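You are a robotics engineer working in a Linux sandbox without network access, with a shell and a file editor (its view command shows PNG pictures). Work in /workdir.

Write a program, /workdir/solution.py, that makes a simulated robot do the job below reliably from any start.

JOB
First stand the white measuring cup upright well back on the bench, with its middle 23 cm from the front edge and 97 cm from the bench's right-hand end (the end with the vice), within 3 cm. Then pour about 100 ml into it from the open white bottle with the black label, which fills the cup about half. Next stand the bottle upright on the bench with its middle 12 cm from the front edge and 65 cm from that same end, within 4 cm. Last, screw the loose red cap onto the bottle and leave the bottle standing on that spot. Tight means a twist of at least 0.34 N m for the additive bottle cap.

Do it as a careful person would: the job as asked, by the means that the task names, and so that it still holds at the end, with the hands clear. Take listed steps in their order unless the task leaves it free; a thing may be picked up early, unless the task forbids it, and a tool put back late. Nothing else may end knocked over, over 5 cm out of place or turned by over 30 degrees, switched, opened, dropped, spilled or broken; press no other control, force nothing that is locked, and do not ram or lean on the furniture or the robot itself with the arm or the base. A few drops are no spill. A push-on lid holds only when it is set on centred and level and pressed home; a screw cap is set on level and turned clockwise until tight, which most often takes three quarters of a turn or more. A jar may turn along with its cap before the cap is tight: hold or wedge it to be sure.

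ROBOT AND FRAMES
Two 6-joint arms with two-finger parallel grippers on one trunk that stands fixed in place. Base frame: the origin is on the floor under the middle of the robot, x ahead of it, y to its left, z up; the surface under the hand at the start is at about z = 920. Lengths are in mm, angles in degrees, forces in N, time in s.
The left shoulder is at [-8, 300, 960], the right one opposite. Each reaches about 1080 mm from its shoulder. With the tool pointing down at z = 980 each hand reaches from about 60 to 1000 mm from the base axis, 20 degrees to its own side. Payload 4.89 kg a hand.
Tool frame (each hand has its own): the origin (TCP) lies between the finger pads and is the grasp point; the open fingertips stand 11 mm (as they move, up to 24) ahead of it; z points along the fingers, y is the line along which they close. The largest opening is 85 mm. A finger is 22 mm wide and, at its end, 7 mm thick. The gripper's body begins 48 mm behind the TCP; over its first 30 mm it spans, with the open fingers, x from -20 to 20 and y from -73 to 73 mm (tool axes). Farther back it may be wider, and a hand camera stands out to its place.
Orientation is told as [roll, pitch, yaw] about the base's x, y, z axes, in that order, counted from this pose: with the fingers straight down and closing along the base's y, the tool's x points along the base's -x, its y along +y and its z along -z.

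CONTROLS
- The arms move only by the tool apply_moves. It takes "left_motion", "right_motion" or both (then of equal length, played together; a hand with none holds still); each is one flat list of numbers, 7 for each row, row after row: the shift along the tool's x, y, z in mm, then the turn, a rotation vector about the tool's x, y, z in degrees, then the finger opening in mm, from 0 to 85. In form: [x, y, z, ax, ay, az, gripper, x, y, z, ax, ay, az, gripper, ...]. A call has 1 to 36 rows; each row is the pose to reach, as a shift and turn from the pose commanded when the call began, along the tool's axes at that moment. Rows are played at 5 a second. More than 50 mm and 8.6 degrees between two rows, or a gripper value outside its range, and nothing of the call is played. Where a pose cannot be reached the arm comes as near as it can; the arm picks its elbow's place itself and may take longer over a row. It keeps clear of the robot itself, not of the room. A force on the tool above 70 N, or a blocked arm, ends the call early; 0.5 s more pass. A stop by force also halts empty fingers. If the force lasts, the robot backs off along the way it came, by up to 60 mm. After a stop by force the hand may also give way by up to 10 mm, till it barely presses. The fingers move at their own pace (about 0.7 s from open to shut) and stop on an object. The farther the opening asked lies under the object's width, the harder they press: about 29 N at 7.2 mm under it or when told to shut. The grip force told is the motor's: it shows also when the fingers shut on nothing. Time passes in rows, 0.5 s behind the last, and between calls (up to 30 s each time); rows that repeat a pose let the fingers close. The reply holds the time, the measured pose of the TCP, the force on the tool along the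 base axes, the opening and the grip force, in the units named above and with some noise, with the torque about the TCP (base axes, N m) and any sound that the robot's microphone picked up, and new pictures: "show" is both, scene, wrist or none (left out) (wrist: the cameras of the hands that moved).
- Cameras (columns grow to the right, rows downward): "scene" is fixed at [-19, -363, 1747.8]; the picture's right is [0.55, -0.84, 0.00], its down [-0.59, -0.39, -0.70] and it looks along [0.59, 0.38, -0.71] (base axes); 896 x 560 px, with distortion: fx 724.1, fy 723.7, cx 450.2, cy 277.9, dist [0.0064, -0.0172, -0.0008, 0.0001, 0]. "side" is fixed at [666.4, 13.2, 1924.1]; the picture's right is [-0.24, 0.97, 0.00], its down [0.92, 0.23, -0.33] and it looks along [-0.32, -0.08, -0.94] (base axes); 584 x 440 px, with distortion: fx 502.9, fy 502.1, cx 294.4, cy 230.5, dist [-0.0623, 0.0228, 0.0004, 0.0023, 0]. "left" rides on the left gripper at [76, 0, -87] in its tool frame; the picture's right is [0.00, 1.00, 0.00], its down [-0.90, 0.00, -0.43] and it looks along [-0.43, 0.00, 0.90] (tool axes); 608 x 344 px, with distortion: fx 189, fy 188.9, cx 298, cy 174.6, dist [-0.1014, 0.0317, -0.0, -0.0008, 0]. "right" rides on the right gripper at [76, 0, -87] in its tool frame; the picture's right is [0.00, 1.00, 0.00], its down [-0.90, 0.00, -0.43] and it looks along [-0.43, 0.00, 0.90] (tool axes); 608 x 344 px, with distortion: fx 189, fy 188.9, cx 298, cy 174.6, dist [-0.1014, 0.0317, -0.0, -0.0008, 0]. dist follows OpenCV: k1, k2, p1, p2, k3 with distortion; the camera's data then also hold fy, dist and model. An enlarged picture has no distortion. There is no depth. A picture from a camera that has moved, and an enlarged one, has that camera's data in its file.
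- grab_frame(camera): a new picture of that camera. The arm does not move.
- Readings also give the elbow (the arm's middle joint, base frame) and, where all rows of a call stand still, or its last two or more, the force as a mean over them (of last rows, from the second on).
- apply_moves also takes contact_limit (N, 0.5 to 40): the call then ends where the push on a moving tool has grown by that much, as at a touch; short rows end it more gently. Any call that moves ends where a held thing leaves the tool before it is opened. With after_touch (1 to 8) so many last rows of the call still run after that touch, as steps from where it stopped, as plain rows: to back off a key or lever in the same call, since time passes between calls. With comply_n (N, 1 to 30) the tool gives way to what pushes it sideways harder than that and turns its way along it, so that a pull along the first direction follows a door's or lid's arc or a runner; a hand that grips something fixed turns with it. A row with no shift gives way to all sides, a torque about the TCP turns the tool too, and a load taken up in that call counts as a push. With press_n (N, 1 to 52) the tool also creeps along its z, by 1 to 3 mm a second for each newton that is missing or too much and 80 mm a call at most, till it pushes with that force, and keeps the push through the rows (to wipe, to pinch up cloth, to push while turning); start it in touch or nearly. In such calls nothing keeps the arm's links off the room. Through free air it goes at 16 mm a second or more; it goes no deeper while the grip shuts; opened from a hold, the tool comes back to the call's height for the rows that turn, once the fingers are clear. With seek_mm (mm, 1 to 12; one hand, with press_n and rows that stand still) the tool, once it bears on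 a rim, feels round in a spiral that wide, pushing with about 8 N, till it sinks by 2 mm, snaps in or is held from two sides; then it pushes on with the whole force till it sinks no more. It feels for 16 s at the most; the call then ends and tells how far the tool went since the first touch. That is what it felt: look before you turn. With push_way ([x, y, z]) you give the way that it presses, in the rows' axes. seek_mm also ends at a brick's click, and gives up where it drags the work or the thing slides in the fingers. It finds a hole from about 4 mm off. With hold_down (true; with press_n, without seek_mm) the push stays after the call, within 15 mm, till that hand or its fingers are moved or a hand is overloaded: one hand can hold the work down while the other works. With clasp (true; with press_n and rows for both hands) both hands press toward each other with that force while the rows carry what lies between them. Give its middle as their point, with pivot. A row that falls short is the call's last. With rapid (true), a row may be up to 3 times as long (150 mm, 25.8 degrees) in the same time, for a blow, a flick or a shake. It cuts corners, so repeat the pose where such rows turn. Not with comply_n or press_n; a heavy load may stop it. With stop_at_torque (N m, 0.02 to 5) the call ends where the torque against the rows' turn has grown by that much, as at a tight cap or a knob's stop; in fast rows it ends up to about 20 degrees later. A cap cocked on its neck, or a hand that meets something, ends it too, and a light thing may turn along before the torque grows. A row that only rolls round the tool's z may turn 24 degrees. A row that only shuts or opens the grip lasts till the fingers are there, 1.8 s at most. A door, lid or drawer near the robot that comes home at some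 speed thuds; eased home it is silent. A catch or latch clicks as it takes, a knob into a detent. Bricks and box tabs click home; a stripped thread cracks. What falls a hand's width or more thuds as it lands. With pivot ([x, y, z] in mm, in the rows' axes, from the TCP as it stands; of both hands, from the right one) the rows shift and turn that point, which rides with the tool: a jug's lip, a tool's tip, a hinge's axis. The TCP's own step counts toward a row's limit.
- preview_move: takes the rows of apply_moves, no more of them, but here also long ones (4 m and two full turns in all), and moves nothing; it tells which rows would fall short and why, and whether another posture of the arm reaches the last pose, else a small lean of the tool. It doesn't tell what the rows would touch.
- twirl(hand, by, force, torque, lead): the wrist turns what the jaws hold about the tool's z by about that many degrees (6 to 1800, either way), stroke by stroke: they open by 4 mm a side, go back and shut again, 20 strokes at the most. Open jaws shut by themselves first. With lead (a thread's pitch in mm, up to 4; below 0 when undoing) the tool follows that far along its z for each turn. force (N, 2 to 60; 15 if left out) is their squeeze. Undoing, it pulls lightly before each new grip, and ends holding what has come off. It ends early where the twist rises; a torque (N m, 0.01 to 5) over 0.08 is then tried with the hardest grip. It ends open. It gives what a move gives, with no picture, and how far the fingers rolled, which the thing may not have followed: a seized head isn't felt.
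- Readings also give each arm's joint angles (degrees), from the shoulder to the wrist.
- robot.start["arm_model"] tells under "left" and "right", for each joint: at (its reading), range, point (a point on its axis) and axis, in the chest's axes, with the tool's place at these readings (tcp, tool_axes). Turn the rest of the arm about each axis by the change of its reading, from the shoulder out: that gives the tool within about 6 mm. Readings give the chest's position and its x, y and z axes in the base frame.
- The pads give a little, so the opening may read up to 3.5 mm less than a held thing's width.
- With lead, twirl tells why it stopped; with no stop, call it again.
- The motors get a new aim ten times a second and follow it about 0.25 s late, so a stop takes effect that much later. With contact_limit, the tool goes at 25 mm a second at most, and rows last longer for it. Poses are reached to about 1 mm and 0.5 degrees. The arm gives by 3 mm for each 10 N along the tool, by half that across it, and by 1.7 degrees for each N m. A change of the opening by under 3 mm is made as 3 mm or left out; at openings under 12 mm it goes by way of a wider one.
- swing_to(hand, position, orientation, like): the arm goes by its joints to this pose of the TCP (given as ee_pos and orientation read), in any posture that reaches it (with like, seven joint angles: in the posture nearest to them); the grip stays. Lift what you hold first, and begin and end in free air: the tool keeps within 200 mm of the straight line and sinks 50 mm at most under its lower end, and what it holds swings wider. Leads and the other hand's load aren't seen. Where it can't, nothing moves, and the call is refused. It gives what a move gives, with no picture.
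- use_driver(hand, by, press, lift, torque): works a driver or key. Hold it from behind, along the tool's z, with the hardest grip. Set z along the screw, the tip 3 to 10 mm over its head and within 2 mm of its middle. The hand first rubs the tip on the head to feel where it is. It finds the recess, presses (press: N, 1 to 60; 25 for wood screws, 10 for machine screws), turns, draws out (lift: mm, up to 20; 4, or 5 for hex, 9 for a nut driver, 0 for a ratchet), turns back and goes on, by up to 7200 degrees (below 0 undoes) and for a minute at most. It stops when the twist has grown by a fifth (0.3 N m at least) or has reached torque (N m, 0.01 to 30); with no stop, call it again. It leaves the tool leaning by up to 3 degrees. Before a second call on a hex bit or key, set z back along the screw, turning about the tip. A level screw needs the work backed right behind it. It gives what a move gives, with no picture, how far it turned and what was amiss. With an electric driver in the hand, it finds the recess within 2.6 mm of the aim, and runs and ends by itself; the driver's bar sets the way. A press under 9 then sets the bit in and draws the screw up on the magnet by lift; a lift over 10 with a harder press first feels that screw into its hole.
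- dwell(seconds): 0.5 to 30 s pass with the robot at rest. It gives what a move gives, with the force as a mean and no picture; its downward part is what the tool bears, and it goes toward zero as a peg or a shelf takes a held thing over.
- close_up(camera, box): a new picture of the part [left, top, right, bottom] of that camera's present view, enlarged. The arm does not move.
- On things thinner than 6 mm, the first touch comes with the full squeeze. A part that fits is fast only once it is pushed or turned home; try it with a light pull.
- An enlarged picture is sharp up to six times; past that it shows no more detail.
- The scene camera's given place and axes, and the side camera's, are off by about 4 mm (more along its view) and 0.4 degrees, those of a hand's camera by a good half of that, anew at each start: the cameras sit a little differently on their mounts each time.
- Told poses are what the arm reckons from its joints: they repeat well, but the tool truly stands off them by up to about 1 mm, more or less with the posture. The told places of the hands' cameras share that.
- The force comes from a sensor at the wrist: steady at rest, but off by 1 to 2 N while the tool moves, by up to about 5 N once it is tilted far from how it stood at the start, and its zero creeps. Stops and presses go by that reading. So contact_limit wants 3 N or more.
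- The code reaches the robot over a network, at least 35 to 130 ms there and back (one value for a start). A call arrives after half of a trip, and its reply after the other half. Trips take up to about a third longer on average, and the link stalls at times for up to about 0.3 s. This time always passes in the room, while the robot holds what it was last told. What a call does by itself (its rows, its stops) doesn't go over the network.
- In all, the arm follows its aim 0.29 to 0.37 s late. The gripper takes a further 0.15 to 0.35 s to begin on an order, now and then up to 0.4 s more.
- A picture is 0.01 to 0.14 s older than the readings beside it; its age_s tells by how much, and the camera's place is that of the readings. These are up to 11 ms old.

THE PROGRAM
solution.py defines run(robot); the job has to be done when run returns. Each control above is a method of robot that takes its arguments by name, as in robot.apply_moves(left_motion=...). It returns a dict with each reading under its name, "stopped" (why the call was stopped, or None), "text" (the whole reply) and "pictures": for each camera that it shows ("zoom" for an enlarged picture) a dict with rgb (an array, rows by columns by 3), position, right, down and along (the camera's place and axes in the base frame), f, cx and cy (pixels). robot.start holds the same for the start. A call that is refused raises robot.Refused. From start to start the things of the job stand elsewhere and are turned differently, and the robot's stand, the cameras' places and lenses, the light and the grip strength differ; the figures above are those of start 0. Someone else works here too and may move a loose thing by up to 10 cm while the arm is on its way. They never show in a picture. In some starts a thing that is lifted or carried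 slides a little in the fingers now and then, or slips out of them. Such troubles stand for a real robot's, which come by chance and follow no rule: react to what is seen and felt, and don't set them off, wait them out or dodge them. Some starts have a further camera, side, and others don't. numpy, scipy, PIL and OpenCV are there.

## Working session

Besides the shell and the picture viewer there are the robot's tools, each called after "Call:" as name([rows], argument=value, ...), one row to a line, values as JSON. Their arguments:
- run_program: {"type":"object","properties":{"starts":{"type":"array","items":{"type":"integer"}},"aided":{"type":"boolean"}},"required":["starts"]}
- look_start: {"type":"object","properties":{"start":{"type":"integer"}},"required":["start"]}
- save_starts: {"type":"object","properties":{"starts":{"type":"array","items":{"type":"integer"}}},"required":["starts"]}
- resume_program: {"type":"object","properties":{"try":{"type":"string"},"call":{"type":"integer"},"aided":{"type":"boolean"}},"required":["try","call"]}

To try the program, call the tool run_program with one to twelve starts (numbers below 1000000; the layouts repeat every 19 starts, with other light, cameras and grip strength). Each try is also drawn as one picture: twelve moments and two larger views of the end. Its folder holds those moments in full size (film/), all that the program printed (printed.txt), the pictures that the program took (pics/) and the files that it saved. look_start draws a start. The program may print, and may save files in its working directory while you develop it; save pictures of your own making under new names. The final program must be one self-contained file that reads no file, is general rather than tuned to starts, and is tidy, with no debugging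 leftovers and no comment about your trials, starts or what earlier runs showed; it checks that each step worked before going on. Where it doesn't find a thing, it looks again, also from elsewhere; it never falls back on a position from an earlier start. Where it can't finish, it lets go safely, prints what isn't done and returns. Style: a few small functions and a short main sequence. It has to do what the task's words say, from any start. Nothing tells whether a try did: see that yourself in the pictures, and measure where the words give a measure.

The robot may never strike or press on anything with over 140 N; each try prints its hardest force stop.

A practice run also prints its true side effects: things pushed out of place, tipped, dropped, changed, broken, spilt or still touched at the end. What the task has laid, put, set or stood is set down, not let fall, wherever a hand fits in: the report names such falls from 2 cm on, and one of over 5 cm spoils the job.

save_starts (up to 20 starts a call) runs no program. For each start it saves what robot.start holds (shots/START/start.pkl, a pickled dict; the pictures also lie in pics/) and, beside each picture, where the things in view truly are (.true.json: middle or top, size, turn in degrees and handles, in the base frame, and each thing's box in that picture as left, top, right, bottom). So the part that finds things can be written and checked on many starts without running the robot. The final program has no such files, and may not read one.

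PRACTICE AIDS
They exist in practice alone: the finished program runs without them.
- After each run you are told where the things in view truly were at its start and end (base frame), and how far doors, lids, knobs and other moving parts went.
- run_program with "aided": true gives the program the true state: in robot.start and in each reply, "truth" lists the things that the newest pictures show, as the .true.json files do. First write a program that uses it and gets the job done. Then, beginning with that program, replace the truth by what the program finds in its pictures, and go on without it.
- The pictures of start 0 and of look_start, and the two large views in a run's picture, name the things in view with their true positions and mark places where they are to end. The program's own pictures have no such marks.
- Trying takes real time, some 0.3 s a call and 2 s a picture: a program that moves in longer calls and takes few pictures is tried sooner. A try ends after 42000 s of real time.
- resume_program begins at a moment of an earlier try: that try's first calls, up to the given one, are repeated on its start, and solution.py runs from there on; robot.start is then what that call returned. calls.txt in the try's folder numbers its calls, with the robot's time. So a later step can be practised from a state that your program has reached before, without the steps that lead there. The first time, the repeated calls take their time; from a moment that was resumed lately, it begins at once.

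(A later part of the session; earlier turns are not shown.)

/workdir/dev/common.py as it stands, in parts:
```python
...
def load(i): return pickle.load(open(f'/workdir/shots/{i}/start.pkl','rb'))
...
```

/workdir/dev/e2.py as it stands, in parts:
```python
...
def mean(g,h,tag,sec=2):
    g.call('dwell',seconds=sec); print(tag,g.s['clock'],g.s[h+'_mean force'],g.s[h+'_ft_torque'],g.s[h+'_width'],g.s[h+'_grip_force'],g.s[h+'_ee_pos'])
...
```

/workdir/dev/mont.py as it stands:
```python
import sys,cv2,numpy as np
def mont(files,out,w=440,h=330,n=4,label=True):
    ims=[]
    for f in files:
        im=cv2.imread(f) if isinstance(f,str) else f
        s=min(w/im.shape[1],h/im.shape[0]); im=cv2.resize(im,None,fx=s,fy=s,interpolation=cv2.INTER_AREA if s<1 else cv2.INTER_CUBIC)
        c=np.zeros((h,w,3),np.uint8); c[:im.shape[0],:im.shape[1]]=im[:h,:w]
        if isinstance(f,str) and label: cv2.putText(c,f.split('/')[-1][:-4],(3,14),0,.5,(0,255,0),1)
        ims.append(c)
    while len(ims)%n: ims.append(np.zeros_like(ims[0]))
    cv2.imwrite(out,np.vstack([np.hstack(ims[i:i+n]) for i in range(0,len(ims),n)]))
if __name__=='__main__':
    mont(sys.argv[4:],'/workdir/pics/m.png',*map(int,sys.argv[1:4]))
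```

```bash
cd /workdir/dev; cat >> common.py <<'E'
import glob
def logs(pat='/workdir/runs/00[78]*'):
    for d in sorted(glob.glob(pat)): yield d.split('start')[-1],pickle.load(open(d+'/log.pkl','rb'))
E
python3 -c "
from common import *
from mont import mont
L=dict(logs('/workdir/runs/008_start3[23]'))
ims=[e['pic']['rgb'][:,:,::-1] for e in L['32'] if e['tag'] in('A','B','cup1170','cup1050','cupzoom','cupheld','watch','flipped','bot100_1120','bot60_1020','botheld','hold100_1035','cap1170','over')]
mont(ims,'../pics/m.png',456,258,4)
"
```

```text
(no output)
```

View /workdir/pics/m.png

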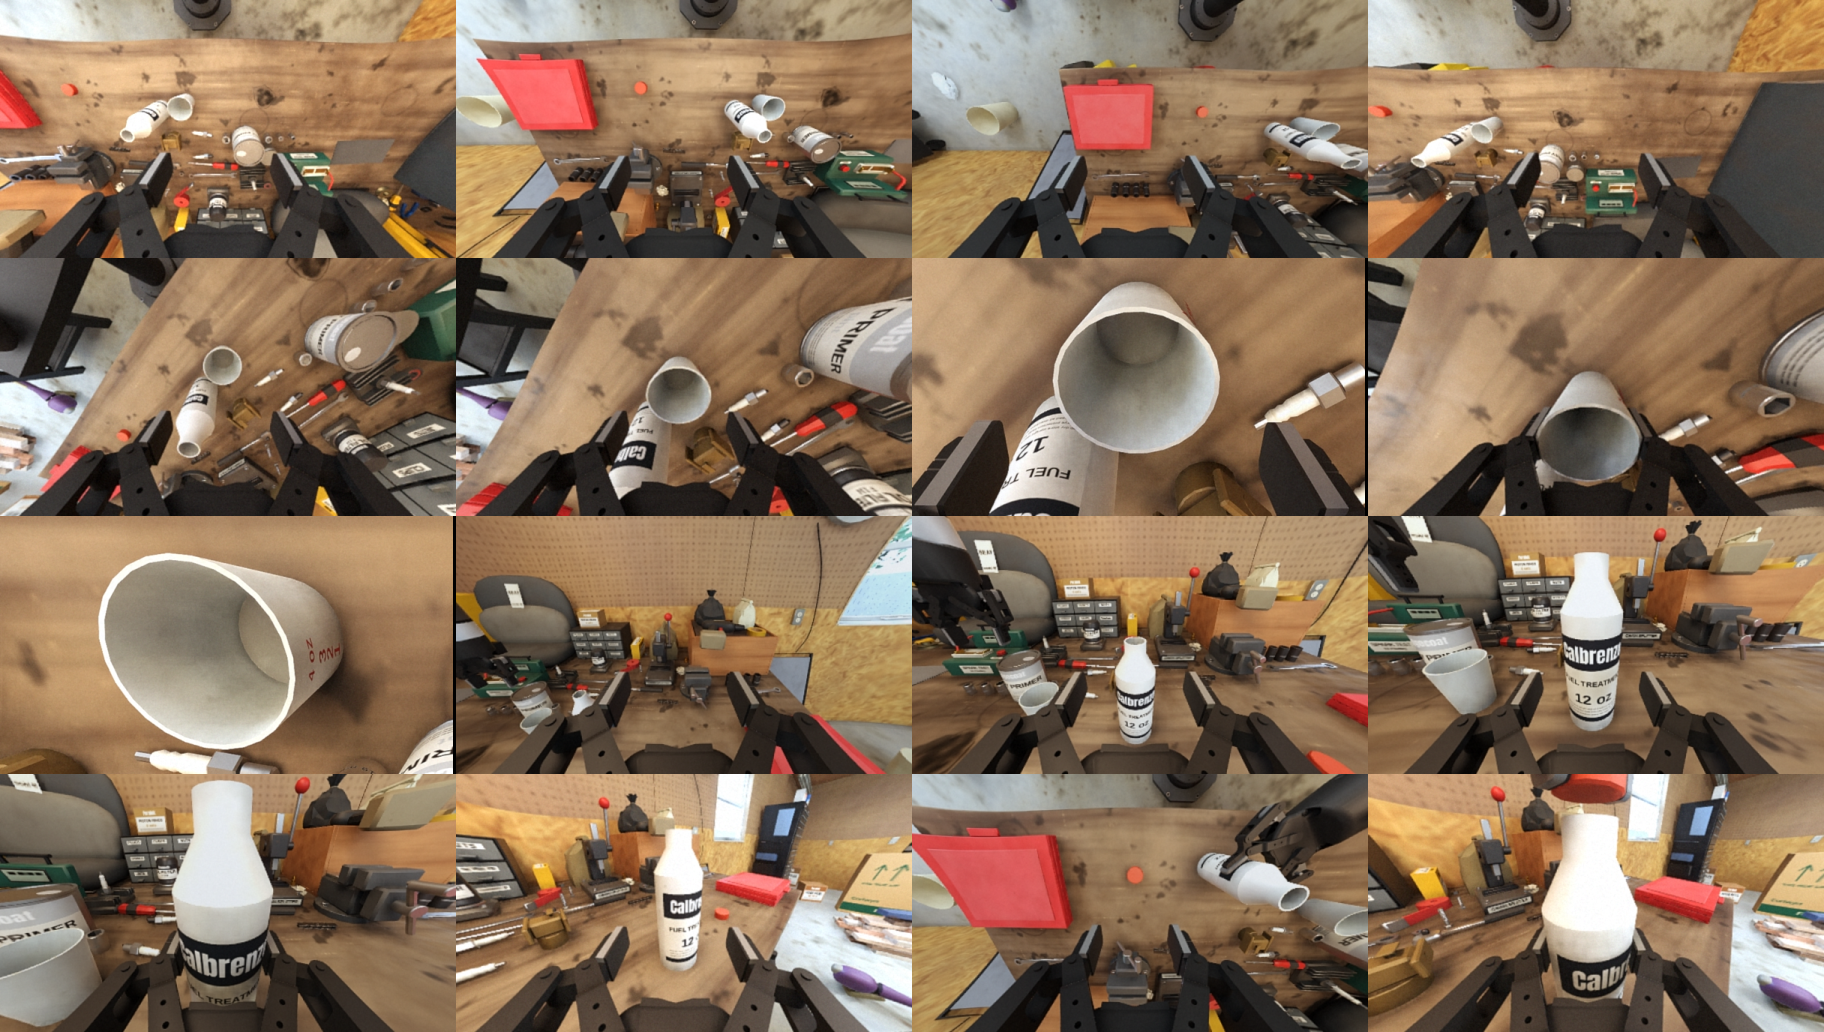

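```bash
cd /workdir/dev; cat > v_head.py <<'E'
import cv2
import numpy as np
from scipy import ndimage, optimize, sparse
from scipy.spatial.transform import Rotation
BENCH_Z = 920.0
UP = np.array([0.0, 0.0, 1.0])
SHAPES = {"cup": [(28, 0), (36, 80)],
          "bottle": [(32, 0), (32, 150), (16, 180), (16, 200)],
          "cap": [(18.2, 0), (18.2, 17)]}
WALL = 2.0
def turn(axis, degrees):
    return Rotation.from_rotvec(np.radians(degrees) * np.asarray(axis, float)).as_matrix()
E
cat > v_match.py <<'E'
def project(picture, points):
    """Pixels of base-frame points; far outside the picture for points the camera cannot see."""
    axes = np.stack([picture["right"], picture["down"], picture["along"]], 1)
    x, y, z = np.moveaxis((points - picture["position"]) @ axes, -1, 0)
    x, y = x / np.maximum(z, 1), y / np.maximum(z, 1)
    k1, k2, p1, p2, k3 = picture.get("dist", np.zeros(5))
    rr = np.minimum(x * x + y * y, 6)
    gain = 1 + rr * (k1 + rr * (k2 + rr * k3))
    u = (x * gain + 2 * p1 * x * y + p2 * (rr + 2 * x * x)) * picture["f"] + picture["cx"]
    v = (y * gain + 2 * p2 * x * y + p1 * (rr + 2 * y * y)) * picture.get("fy", picture["f"]) + picture["cy"]
    return np.where((z > 1) & (rr < 6), u, -1000), v


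def sample(picture, image, points):
    """Values of a float image at a 2-D array of base-frame points, NaN outside the picture."""
    u, v = project(picture, points)
    return cv2.remap(image, u.astype(np.float32), v.astype(np.float32), cv2.INTER_LINEAR, borderValue=(np.nan,) * 3)


def log_colours(picture):
    return np.log(cv2.GaussianBlur(picture["rgb"].astype(np.float32), (0, 0), 0.7) + 8)


def tone(picture, name):
    """An image in which the named thing is brighter than the wood: redness for the cap, blue for white things."""
    if name not in picture:
        red, green, blue = cv2.split(log_colours(picture))
        picture[name] = red - green if name == "cap" else blue
    return picture[name]


def ring(radius, height, angle):
    radius, height, angle = np.broadcast_arrays(radius, height, angle)
    return np.stack([radius * np.cos(angle), radius * np.sin(angle), height], -1)


def outline(name, eyes, gap):
    """Points just inside and just outside the thing's edges as seen from each eye, all in the thing's own frame."""
    profile = SHAPES[name]
    bearing = np.arctan2(eyes[:, 1:2], eyes[:, :1])
    distance, eye_z = np.hypot(eyes[:, :1], eyes[:, 1:2]) + 1e-6, eyes[:, 2:]
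    edges, halves = [], []
    for (r0, z0), (r1, z1) in zip(profile, profile[1:]):
        half = np.arccos(np.clip((r0 + (r1 - r0) / (z1 - z0) * (eye_z - z0)) / distance, -1, 1))
        along = np.linspace(0.05, 0.95, int(np.clip((z1 - z0) / 5, 5, 14)))
        edges += [(r0 + (r1 - r0) * along, z0 + (z1 - z0) * along, bearing + side * half, 0) for side in (-1, 1)]
        halves.append(half)
    (foot, _), (top, height) = profile[0], profile[-1]
    arc = np.linspace(-0.9, 0.9, 12 if name == "bottle" else 24)
    edges.append((foot, 0, bearing + arc[::2] * halves[0], -1))
    edges.append((top, height, bearing + np.where(eye_z > height, np.pi + arc * (np.pi - halves[-1]), arc * halves[-1]), 1))
    level = np.clip(1 - np.abs(eye_z - height) / distance, 0, 1)
    inside = [ring(r - gap, z - gap * end * level, angle) for r, z, angle, end in edges]
    outside = [ring(r + gap, z + gap * end * level, angle) for r, z, angle, end in edges]
    if name != "cap":
        round_rim = bearing + np.linspace(-np.pi, np.pi, len(arc) * 3 // 2, endpoint=False)
        inside.append(ring(top - WALL / 2, height, round_rim))
        outside.append(ring(top - WALL - gap, height, round_rim))
    return np.concatenate(inside, 1), np.concatenate(outside, 1)


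def match(picture, name, feet, gap, axes=np.eye(3)):
    """How well the picture shows the thing with its foot at each of these places, from -1 to 1."""
    feet = np.atleast_2d(feet)
    inside, outside = (sample(picture, tone(picture, name), points @ axes.T + feet[:, None])
                       for points in outline(name, (picture["position"] - feet) @ axes, gap))
    return np.nan_to_num(np.tanh(4 * (inside - outside))).mean(1)


def grid(centre, reach, step):
    offsets = np.mgrid[-reach[0]:reach[0] + 0.01:step, -reach[1]:reach[1] + 0.01:step, 0:1]
    return centre + offsets.reshape(3, -1).T


def search(pictures, name, feet):
    """The best of the given foot places over all pictures, refined, and its score."""
    for gap, reach, step in ((4.0, 8, 2.0), (2.0, 3, 0.5), (1.0, 0, 1.0)):
        scores = np.mean([match(picture, name, feet, gap) for picture in pictures], 0)
        best = np.average(feet, 0, np.exp((scores - scores.max()) / 0.01))  if reach == 0 else feet[np.argmax(scores)]
        feet = grid(best, (reach, reach), step)
    return best, scores.max()
E
cat > t_match.py <<'E'
from common import *
exec(open('v_head.py').read()); exec(open('v_match.py').read())
import collections,time
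res=collections.defaultdict(list)
for st,L in logs():
    W=L[-1]['W']; corner=W.get('corner',np.array([380,-770]))
    S=[e for e in L if e['tag'] in('start','A','B') and e['cam'] in('left','right')]; Ws=S[-1]['W']
    G=grid(np.array([corner[0]+220,corner[1]+700,920]),(200,480),6)
    def rec(key,pics,name,G,tr):
        t=time.time(); f,s=search(pics,name,G); t=time.time()-t
        far=G[np.linalg.norm(G[:,:2]-tr[:2],axis=1)>45]; f2,s2=search(pics,name,far)
        res[key].append((np.linalg.norm(f[:2]-tr[:2]),s,s2 if np.linalg.norm(f2[:2]-tr[:2])>25 else 0,t,int(st)))
    for n in('cup','bottle','cap'): rec(('survey',n),[e['pic'] for e in S],n,G,Ws[n])
    for e in L:
        t=e['tag']; n={'cup':'cup','bot':'bottle','hol':'bottle','cap':'cap','wat':'cup'}.get(t[:3])
        if n and not any(k in t for k in('held','carry','holding')):
            tr=e['W'][n]; rec((t,n),[e['pic']],n,grid(np.array([tr[0]+2,tr[1]-3,920]),(132,132),6),tr)
for k,v in res.items():
    v=np.array(v); print(k,len(v),'err med %.1f max %.1f | score min %.2f med %.2f | other max %.2f | min margin %.2f | t %.2f'%(np.median(v[:,0]),v[:,0].max(),v[:,1].min(),np.median(v[:,1]),v[:,2].max(),(v[:,1]-v[:,2]).min(),v[:,3].mean()),v[v[:,0]>8,4])
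E
python3 t_match.py
```

```text
('survey', 'cup') 16 err med 3.4 max 6.3 | score min 0.22 med 0.29 | other max 0.17 | min margin 0.06 | t 1.07 []
('survey', 'bottle') 16 err med 3.0 max 5.4 | score min 0.28 med 0.42 | other max 0.15 | min margin 0.15 | t 0.87 []
('survey', 'cap') 16 err med 3.0 max 6.4 | score min 0.18 med 0.37 | other max 0.28 | min margin -0.04 | t 0.45 []
('cup1170', 'cup') 16 err med 2.1 max 4.2 | score min 0.49 med 0.58 | other max 0.32 | min margin 0.18 | t 0.03 []
('cup1110', 'cup') 16 err med 2.2 max 3.8 | score min 0.56 med 0.66 | other max 0.37 | min margin 0.19 | t 0.03 []
('cup1050', 'cup') 20 err med 1.7 max 27.1 | score min 0.54 med 0.74 | other max 0.25 | min margin 0.39 | t 0.03 [35.]
('cupzoom', 'cup') 16 err med 1.4 max 2.9 | score min 0.68 med 0.84 | other max 0.20 | min margin 0.56 | t 0.03 []
('cupat', 'cup') 16 err med 1.9 max 3.3 | score min 0.44 med 0.61 | other max 0.20 | min margin 0.29 | t 0.03 []
('cupafter', 'cup') 16 err med 2.3 max 3.8 | score min 0.50 med 0.57 | other max 0.23 | min margin 0.32 | t 0.03 []
('watch', 'cup') 16 err med 2.1 max 3.5 | score min 0.68 med 0.91 | other max 0.17 | min margin 0.57 | t 0.03 []
('bot100_1230', 'bottle') 16 err med 3.1 max 6.5 | score min 0.41 med 0.56 | other max 0.30 | min margin 0.20 | t 0.03 []
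('bot100_1120', 'bottle') 16 err med 3.3 max 6.4 | score min 0.63 med 0.71 | other max 0.24 | min margin 0.41 | t 0.03 []
('bot100_1020', 'bottle') 16 err med 2.7 max 4.7 | score min 0.55 med 0.64 | other max 0.29 | min margin 0.28 | t 0.03 []
('bot60_1020', 'bottle') 16 err med 2.9 max 5.5 | score min 0.53 med 0.65 | other max 0.27 | min margin 0.34 | t 0.03 []
('botat', 'bottle') 16 err med 3.3 max 8.4 | score min 0.34 med 0.44 | other max 0.26 | min margin 0.18 | t 0.03 [32.]
('botafter', 'bottle') 16 err med 2.8 max 3.9 | score min 0.51 med 0.62 | other max 0.29 | min margin 0.29 | t 0.03 []
('hold100_1230', 'bottle') 16 err med 2.0 max 7.3 | score min 0.39 med 0.49 | other max 0.23 | min margin 0.20 | t 0.03 []
('hold100_1035', 'bottle') 16 err med 1.6 max 5.3 | score min 0.42 med 0.56 | other max 0.31 | min margin 0.14 | t 0.03 []
('hold60_1035', 'bottle') 16 err med 1.8 max 6.4 | score min 0.50 med 0.60 | other max 0.30 | min margin 0.23 | t 0.03 []
('cap1170', 'cap') 16 err med 3.6 max 5.6 | score min 0.21 med 0.47 | other max 0.12 | min margin 0.13 | t 0.02 []
('cap1080', 'cap') 16 err med 3.1 max 4.7 | score min 0.35 med 0.61 | other max 0.12 | min margin 0.27 | t 0.02 []
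('cap1000', 'cap') 16 err med 3.0 max 4.5 | score min 0.70 med 0.84 | other max 0.17 | min margin 0.58 | t 0.02 []
('capzoom', 'cap') 16 err med 2.7 max 4.1 | score min 0.80 med 0.93 | other max 0.13 | min margin 0.71 | t 0.02 []
```

```bash
cd /workdir; ls dev runs shots | head -100; cat dev/lib0.py
```

```text
dev:
anom.py
common.py
e1.py
e2.py
e3.py
e4.py
lev0.py
lib0.py
mont.py
t_match.py
v_head.py
v_match.py

runs:
002_start11
003_start1
004_start1
005_start1
006_start20
006_start21
006_start22
006_start23
006_start24
006_start25
007_start20
007_start22
007_start27
007_start30
008_start21
008_start23
008_start24
008_start26
008_start29
008_start32
008_start33
008_start34
008_start35
008_start36
008_start37
008_start38

shots:
0
1
10
11
12
13
14
15
16
17
18
19
2
3
4
5
6
7
8
9
import numpy as np, cv2, pickle, os
from scipy.spatial.transform import Rotation as Rot
np.set_printoptions(precision=2,suppress=True,linewidth=160)
UP=np.array([0,0,1.]); DOWN0=np.diag([-1.,1,-1])
def rot(axis,deg): return Rot.from_rotvec(np.radians(deg)*np.asarray(axis,float)).as_matrix()
def down(yaw=0,tilt=0): return rot(UP,yaw)@rot([0,1,0],-tilt)@DOWN0
def level(h,pitch=0):
    return rot(UP,h)@rot([0,1,0],pitch)@np.array([[0,0,1.],[0,-1,0],[1,0,0]])
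def euler(R): 
    import warnings
    with warnings.catch_warnings():
        warnings.simplefilter('ignore')
        return Rot.from_matrix(R@DOWN0).as_euler('xyz',degrees=True)
def ik(hand,p,R,flip):
    m=np.diag([1,1 if hand=='right' else -1,1.])
    p=m@p; z=m@R[:,2]; x=m@R[:,0]
    w=p-242*z-[60,-420,960]
    d=np.hypot(w[0],w[1])
    if d<135: return None
    h=np.arctan2(w[1],w[0])-np.arcsin(134/d)
    f=np.array([np.cos(h),np.sin(h),0]); n=np.cross(UP,f)
    a=np.cross(z,n); a=a/np.linalg.norm(a)*(-1 if flip else 1)
    u,v=(w-100*a)@f,(w-100*a)[2]
    c=(u*u+v*v-425**2-392**2)/(2*425*392)
    if abs(c)>1: return None
    e=np.arccos(c); s=np.arctan2(u,v)-np.arctan2(392*np.sin(e),425+392*c)
    phi=np.arctan2(-a[2],a@f)
    q6=np.arctan2(z@np.cross(n,a),z@n); q7=np.arctan2(np.cross(-a,x)@z,-a@x)
    q=np.degrees([h,s,0,e,s+e-phi,q6,q7]); q[4]=(q[4]+76)%360-76
    return q
class Rig:
    def __init__(s,robot):
        s.r=robot; s.s=robot.start; s.grip={h:(85 if s.s[h+'_width']>84 else 0) for h in('left','right')}
    def call(s,name,**k):
        s.s=getattr(s.r,name)(**k); return s.s
    def pose(s,h):
        return np.array(s.s[h+'_ee_pos']),Rot.from_euler('xyz',s.s[h+'_orientation'],degrees=True).as_matrix()@DOWN0
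    def rows(s,h,poses,**k):
        for i in range(0,len(poses),36):
            p0,R0=s.pose(h) if i==0 else poses[i-1]
            rows=[]
            for p,R in poses[i:i+36]:
                rows+= [*(R0.T@(p-p0)),*Rot.from_matrix(R0.T@R).as_rotvec(degrees=True),s.grip[h]]
            s.call('apply_moves',**{h+'_motion':[float(v) for v in rows]},**k)
            if s.s['stopped']: print('STOP',h,s.s['stopped']); break
        return s.s
    def move(s,h,p=None,R=None,speed=150,turn=30,hold=0,**k):
        p0,R0=s.pose(h); p=p0 if p is None else np.array(p,float); R=R0 if R is None else R
        rv=Rot.from_matrix(R0.T@R).as_rotvec()
        n=int(max(np.linalg.norm(p-p0)/speed*5,np.degrees(np.linalg.norm(rv))/turn*5))+1
        return s.rows(h,[(p0+(p-p0)*t,R0@Rot.from_rotvec(rv*t).as_matrix()) for t in list(np.arange(1,n+1)/n)+[1]*hold],**k)
    def jaws(s,h,w,n=2):
        s.grip[h]=w; return s.rows(h,[s.pose(h)]*n)
    def swing(s,h,p,R,flip):
        q=ik(h,np.array(p,float),R,flip)
        return s.call('swing_to',hand=h,position=[float(v) for v in p],orientation=[float(v) for v in euler(R)],like=[float(v) for v in q])
    def pic(s,cam): return s.r.grab_frame(camera=cam)['pictures'][cam]
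    def zoom(s,cam,P,rad):
        p=dict(s.r.start['pictures'][cam]) if cam in('scene','side') else s.campose(cam)
        c=project(p,np.array([P],float))[0]; r=rad*p['f']/np.linalg.norm(P-p['position'])
        H,W=p['rgb'].shape[:2]
        box=[max(0,c[0]-r),max(0,c[1]-r),min(W,c[0]+r),min(H,c[1]+r)]
        return s.r.close_up(camera=cam,box=[int(v) for v in box])['pictures']['zoom']
    def campose(s,h):
        p,R=s.pose(h); c=dict(s.r.start['pictures'][h])
        c.update(position=p+R@[76,0,-87],right=R[:,1],down=R@[-.903,0,-.43],along=R@[-.43,0,.903]); return c
    def show(s,h,tag=''):
        print(tag,s.s['clock'],h,s.s[h+'_ee_pos'],s.s[h+'_orientation'],'F',s.s[h+'_ft_force'],'T',s.s[h+'_ft_torque'],'w',s.s[h+'_width'],s.s[h+'_grip_force'],'q',s.s[h+'_joint angles'])
def project(p,P):
    d=np.asarray(P,float)-p['position']
    z=d@p['along']; x=d@p['right']/z; y=d@p['down']/z
    k1,k2,p1,p2,k3=p.get('dist',np.zeros(5))
    r=x*x+y*y; g=1+r*(k1+r*(k2+r*k3))
    u=x*g+2*p1*x*y+p2*(r+2*x*x); v=y*g+p1*(r+2*y*y)+2*p2*x*y
    return np.stack([u*p['f']+p['cx'],v*p.get('fy',p['f'])+p['cy']],-1)
def tr(s,name):
    t=s['truth']
    for x in (t['things'] if isinstance(t,dict) else t):
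        if x['name']==name: return x
import time
T0=time.time()
def stamp(g,tag): print('##',tag,'sim',g.s['clock'],'wall',round(time.time()-T0),flush=True)
def extra(s):
    keys=('left_','right_','chest','clock')
    return ' | '.join(l for l in s['text'].split('\n') if not l.startswith(keys))
```

```bash
cd /workdir; cat dev/common.py; echo ------; cat dev/e4.py; echo ------; cat dev/v_head.py dev/v_match.py; echo -----; cat dev/t_match.py
```

```text
import pickle,json,numpy as np,cv2
np.set_printoptions(precision=2,suppress=True,linewidth=160)
def load(i): return pickle.load(open(f'/workdir/shots/{i}/start.pkl','rb'))
def truth(i):
    s=load(i);T={}
    for c in s['pictures']:
        for t in json.load(open(f'/workdir/shots/{i}/pics/000_{c}.true.json'))['things']:
            if 'centre' in t or t['name'] not in T: T[t['name']]=t
    return T
def loadpic(path):
    p=json.load(open(path[:-4]+'.json'))
    p={k:(np.array(v) if isinstance(v,list) else v) for k,v in p.items()}
    p['rgb']=cv2.imread(path)[:,:,::-1].copy()
    return p
def project(p,P):
    d=np.asarray(P,float)-p['position']
    z=d@p['along']; x=d@p['right']/z; y=d@p['down']/z
    k1,k2,p1,p2,k3=p.get('dist',np.zeros(5))
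    r=x*x+y*y; g=1+r*(k1+r*(k2+r*k3))
    u=x*g+2*p1*x*y+p2*(r+2*x*x); v=y*g+p1*(r+2*y*y)+2*p2*x*y
    out=np.stack([u*p['f']+p['cx'],v*p.get('fy',p['f'])+p['cy']],-1)
    out[z<=1]=-1000
    return out
def ortho(p,z=920,x=(250,900),y=(-900,600),res=1):
    X,Y=np.meshgrid(np.arange(x[1],x[0],-res),np.arange(y[1],y[0],-res),indexing='ij')
    uv=project(p,np.stack([X,Y,X*0+z],-1)).astype(np.float32)
    return cv2.remap(p['rgb'],uv[...,0],uv[...,1],cv2.INTER_CUBIC)
import glob
def logs(pat='/workdir/runs/00[78]*'):
    for d in sorted(glob.glob(pat)): yield d.split('start')[-1],pickle.load(open(d+'/log.pkl','rb'))
------
LOG=[]; W={}
NAMES={'measuring cup':'cup','additive bottle':'bottle','additive bottle cap':'cap'}
def note(g,tag,cam,s):
    p=list(s['pictures'].values())[0]
    ch=''
    for t in s['truth']:
        if t['name'] in NAMES:
            n=NAMES[t['name']]; c=np.array(t['centre'])
            if n not in W or np.abs(c-W[n]).max()>1.5 or t['tilt']: ch+=f" {n}={c} tilt {t['tilt']}"
            W[n]=c
        if t['name']=='long workbench': W['corner']=np.array(t['top'][:2])-[450,1220]
    LOG.append(dict(tag=tag,cam=cam,pic=p,W=dict(W),truth=s['truth'],s={k:v for k,v in g.s.items() if k.startswith(('left_','right_','clock'))})); s=g.s
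    print(tag,s['clock'],s.get(cam+'_ee_pos'),s.get(cam+'_width'),s.get(cam+'_grip_force'),ch)
def pic(g,cam,tag): note(g,tag,cam,g.r.grab_frame(camera=cam))
def zoom(g,cam,P,rad,tag):
    p=g.campose(cam); c=project(p,np.array([P],float))[0]; r=rad*p['f']/np.linalg.norm(P-p['position'])
    note(g,tag,cam,g.r.close_up(camera=cam,box=[int(v) for v in (max(0,c[0]-r),max(0,c[1]-r),min(608,c[0]+r),min(344,c[1]+r))]))
def yawfor(c,b):
    def sc(y):
        R=down(y); cl=min(np.linalg.norm((c+R@[a,d,0]-b)[:2])-r-32 for a,d,r in((0,55,25),(0,-55,25),(0,0,42),(80,0,28)))
        return min(cl,40)-.05*abs(y)
    return max(range(-120,121,15),key=sc)
def body(g):
    for c in('scene','side','left','right'):
        if c in g.s['pictures']: note(g,'start',c,{**g.s,'pictures':{c:g.s['pictures'][c]}})
    mv=lambda h,xy,z,R=None,speed=240,**k: g.move(h,[xy[0],xy[1],z],R,speed=speed,turn=40,**k)
    mv('left',(580,170),1300); pic(g,'left','A'); mv('right',(580,-230),1300); pic(g,'right','A')
    mv('right',(500,-580),1300); pic(g,'right','B'); mv('left',(500,400),1300); pic(g,'left','B')
    corner=W['corner'] if 'corner' in W else W['cap'][:2]-[140,470]; goal=corner+[230,970]; bgoal=corner+[120,650]
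    for k in range(3):
        for z in (1170,1110,1050):
            for j in range(3):
                c=W['cup'].copy(); R=down(yawfor(c,W['bottle'])); mv('left',c,z,R); pic(g,'left',f'cup{z}')
                if np.linalg.norm(c-W['cup'])<2: break
        zoom(g,'left',c+[0,0,40],55,'cupzoom')
        mv('left',c,980,R,100); pic(g,'left','cupat'); g.jaws('left',64); pic(g,'left','cupheld')
        path=[(c,1005),((min(c[0],corner[0]+190),c[1]),1005)]
        if c[1]<W['bottle'][1]: path+=[((corner[0]+50,c[1]),1005),((corner[0]+50,W['bottle'][1]+100),1005)]
        path+=[((goal[0]-40,goal[1]-40),1005),(goal,1005)]
        for xy,z in path:
            mv('left',xy,z,R,100); pic(g,'left','cupcarry')
            if g.s['stopped']: break
        lost=g.s['stopped']
        if lost: print(extra(g.s))
        else: mv('left',goal,975,R,contact_limit=4)
        g.jaws('left',85); mv('left',g.pose('left')[0],1170,R); pic(g,'left','cupafter')
        if not lost: break
    mv('left',goal+[46,120],1100,down(0)); zoom(g,'left',np.array([*goal,980]),60,'watch')
    mv('right',(450,-350),1300); g.swing('right',[470,-300,1300],level(0),True); pic(g,'right','flipped')
    R=level(0); z=R[:,2]
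    for k in range(3):
        for back,h in ((100,1230),(100,1120),(100,1020),(60,1020)):
            for j in range(3):
                b=W['bottle'].copy(); mv('right',b-back*z,h,R); pic(g,'right',f'bot{back}_{h}')
                if np.linalg.norm(b-W['bottle'])<2: break
        mv('right',b,1020,R,100); pic(g,'right','botat'); g.jaws('right',0); pic(g,'right','botheld')
        for xy in (b,(min(b[0],corner[0]+190),b[1]),goal-[20,106],bgoal):
            mv('right',xy,1045,R,80); pic(g,'right','botcarry')
            if g.s['stopped']: break
        lost=g.s['stopped']
        if lost: print(extra(g.s))
        else: mv('right',bgoal,1012,R,contact_limit=5)
        g.jaws('right',85); mv('right',g.pose('right')[0]-80*z,1022,R); pic(g,'right','botafter')
        if not lost: break
    mv('right',bgoal-[80,80],1300); g.swing('right',[450,-400,1300],down(0),False); pic(g,'right','back')
    mv('left',(480,250),1300); g.swing('left',[450,200,1300],level(-45),True)
    R=level(-45); z=R[:,2]
    for back,h in ((100,1230),(100,1035),(60,1035)):
        for j in range(3):
            b=W['bottle'].copy(); mv('left',b-back*z,h,R); pic(g,'left',f'hold{back}_{h}')
            if np.linalg.norm(b-W['bottle'])<2: break
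    mv('left',b,1035,R,100); g.jaws('left',0); pic(g,'left','holding')
    for k in range(3):
        g.grip['right']=60
        for h in (1170,1080,1000):
            for j in range(3):
                c=W['cap'].copy(); R=down(yawfor(c,W['bottle'])); mv('right',c,h,R); pic(g,'right',f'cap{h}')
                if np.linalg.norm(c-W['cap'])<2: break
        zoom(g,'right',c,45,'capzoom')
        mv('right',c,944,R,80); g.jaws('right',0); zoom(g,'right',c,45,'capheld')
        for xy,h in ((c,970),(c,1175),(b+R[:,0]*-30,1175)):
            mv('right',xy,h,R,120); zoom(g,'right',g.pose('right')[0]-[0,0,20],50,'capcarry')
            if g.s['stopped']: break
        if not g.s['stopped']: break
        print(extra(g.s)); pic(g,'right','caplost')
    mv('right',b,1155,R,60); pic(g,'left','over'); mv('right',b,1135,R,15,contact_limit=5); pic(g,'left','on')
def run(robot):
    import sys; sys.stdout=open('out.txt','w')
    try: body(Rig(robot))
    finally:
        pickle.dump(LOG,open('log.pkl','wb')); print('wall',round(time.time()-T0),T0); sys.stdout.flush()
------
import cv2
import numpy as np
from scipy import ndimage, optimize, sparse
from scipy.spatial.transform import Rotation
BENCH_Z = 920.0
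UP = np.array([0.0, 0.0, 1.0])
SHAPES = {"cup": [(28, 0), (36, 80)],
          "bottle": [(32, 0), (32, 150), (16, 180), (16, 200)],
          "cap": [(18.2, 0), (18.2, 17)]}
WALL = 2.0
def turn(axis, degrees):
    return Rotation.from_rotvec(np.radians(degrees) * np.asarray(axis, float)).as_matrix()
def project(picture, points):
    """Pixels of base-frame points; far outside the picture for points the camera cannot see."""
    axes = np.stack([picture["right"], picture["down"], picture["along"]], 1)
    x, y, z = np.moveaxis((points - picture["position"]) @ axes, -1, 0)
    x, y = x / np.maximum(z, 1), y / np.maximum(z, 1)
    k1, k2, p1, p2, k3 = picture.get("dist", np.zeros(5))
    rr = np.minimum(x * x + y * y, 6)
    gain = 1 + rr * (k1 + rr * (k2 + rr * k3))
    u = (x * gain + 2 * p1 * x * y + p2 * (rr + 2 * x * x)) * picture["f"] + picture["cx"]
    v = (y * gain + 2 * p2 * x * y + p1 * (rr + 2 * y * y)) * picture.get("fy", picture["f"]) + picture["cy"]
    return np.where((z > 1) & (rr < 6), u, -1000), v


def sample(picture, image, points):
    """Values of a float image at a 2-D array of base-frame points, NaN outside the picture."""
    u, v = project(picture, points)
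    return cv2.remap(image, u.astype(np.float32), v.astype(np.float32), cv2.INTER_LINEAR, borderValue=(np.nan,) * 3)


def log_colours(picture):
    return np.log(cv2.GaussianBlur(picture["rgb"].astype(np.float32), (0, 0), 0.7) + 8)


def tone(picture, name):
    """An image in which the named thing is brighter than the wood: redness for the cap, blue for white things."""
    if name not in picture:
        red, green, blue = cv2.split(log_colours(picture))
        picture[name] = red - green if name == "cap" else blue
    return picture[name]


def ring(radius, height, angle):
    radius, height, angle = np.broadcast_arrays(radius, height, angle)
    return np.stack([radius * np.cos(angle), radius * np.sin(angle), height], -1)


def outline(name, eyes, gap):
    """Points just inside and just outside the thing's edges as seen from each eye, all in the thing's own frame."""
    profile = SHAPES[name]
    bearing = np.arctan2(eyes[:, 1:2], eyes[:, :1])
    distance, eye_z = np.hypot(eyes[:, :1], eyes[:, 1:2]) + 1e-6, eyes[:, 2:]
    edges, halves = [], []
    for (r0, z0), (r1, z1) in zip(profile, profile[1:]):
        half = np.arccos(np.clip((r0 + (r1 - r0) / (z1 - z0) * (eye_z - z0)) / distance, -1, 1))
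        along = np.linspace(0.05, 0.95, int(np.clip((z1 - z0) / 5, 5, 14)))
        edges += [(r0 + (r1 - r0) * along, z0 + (z1 - z0) * along, bearing + side * half, 0) for side in (-1, 1)]
        halves.append(half)
    (foot, _), (top, height) = profile[0], profile[-1]
    arc = np.linspace(-0.9, 0.9, 12 if name == "bottle" else 24)
    edges.append((foot, 0, bearing + arc[::2] * halves[0], -1))
    edges.append((top, height, bearing + np.where(eye_z > height, np.pi + arc * (np.pi - halves[-1]), arc * halves[-1]), 1))
    level = np.clip(1 - np.abs(eye_z - height) / distance, 0, 1)
    inside = [ring(r - gap, z - gap * end * level, angle) for r, z, angle, end in edges]
    outside = [ring(r + gap, z + gap * end * level, angle) for r, z, angle, end in edges]
    if name != "cap":
        round_rim = bearing + np.linspace(-np.pi, np.pi, len(arc) * 3 // 2, endpoint=False)
        inside.append(ring(top - WALL / 2, height, round_rim))
        outside.append(ring(top - WALL - gap, height, round_rim))
    return np.concatenate(inside, 1), np.concatenate(outside, 1)


def match(picture, name, feet, gap, axes=np.eye(3)):
    """How well the picture shows the thing with its foot at each of these places, from -1 to 1."""
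    feet = np.atleast_2d(feet)
    inside, outside = (sample(picture, tone(picture, name), points @ axes.T + feet[:, None])
                       for points in outline(name, (picture["position"] - feet) @ axes, gap))
    return np.nan_to_num(np.tanh(4 * (inside - outside))).mean(1)


def grid(centre, reach, step):
    offsets = np.mgrid[-reach[0]:reach[0] + 0.01:step, -reach[1]:reach[1] + 0.01:step, 0:1]
    return centre + offsets.reshape(3, -1).T


def search(pictures, name, feet):
    """The best of the given foot places over all pictures, refined, and its score."""
    for gap, reach, step in ((4.0, 8, 2.0), (2.0, 3, 0.5), (1.0, 0, 1.0)):
        scores = np.mean([match(picture, name, feet, gap) for picture in pictures], 0)
        best = np.average(feet, 0, np.exp((scores - scores.max()) / 0.01))  if reach == 0 else feet[np.argmax(scores)]
        feet = grid(best, (reach, reach), step)
    return best, scores.max()
-----
from common import *
exec(open('v_head.py').read()); exec(open('v_match.py').read())
import collections,time
res=collections.defaultdict(list)
for st,L in logs():
    W=L[-1]['W']; corner=W.get('corner',np.array([380,-770]))
    S=[e for e in L if e['tag'] in('start','A','B') and e['cam'] in('left','right')]; Ws=S[-1]['W']
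    G=grid(np.array([corner[0]+220,corner[1]+700,920]),(200,480),6)
    def rec(key,pics,name,G,tr):
        t=time.time(); f,s=search(pics,name,G); t=time.time()-t
        far=G[np.linalg.norm(G[:,:2]-tr[:2],axis=1)>45]; f2,s2=search(pics,name,far)
        res[key].append((np.linalg.norm(f[:2]-tr[:2]),s,s2 if np.linalg.norm(f2[:2]-tr[:2])>25 else 0,t,int(st)))
    for n in('cup','bottle','cap'): rec(('survey',n),[e['pic'] for e in S],n,G,Ws[n])
    for e in L:
        t=e['tag']; n={'cup':'cup','bot':'bottle','hol':'bottle','cap':'cap','wat':'cup'}.get(t[:3])
        if n and not any(k in t for k in('held','carry','holding')):
            tr=e['W'][n]; rec((t,n),[e['pic']],n,grid(np.array([tr[0]+2,tr[1]-3,920]),(132,132),6),tr)
for k,v in res.items():
    v=np.array(v); print(k,len(v),'err med %.1f max %.1f | score min %.2f med %.2f | other max %.2f | min margin %.2f | t %.2f'%(np.median(v[:,0]),v[:,0].max(),v[:,1].min(),np.median(v[:,1]),v[:,2].max(),(v[:,1]-v[:,2]).min(),v[:,3].mean()),v[v[:,0]>8,4])
```

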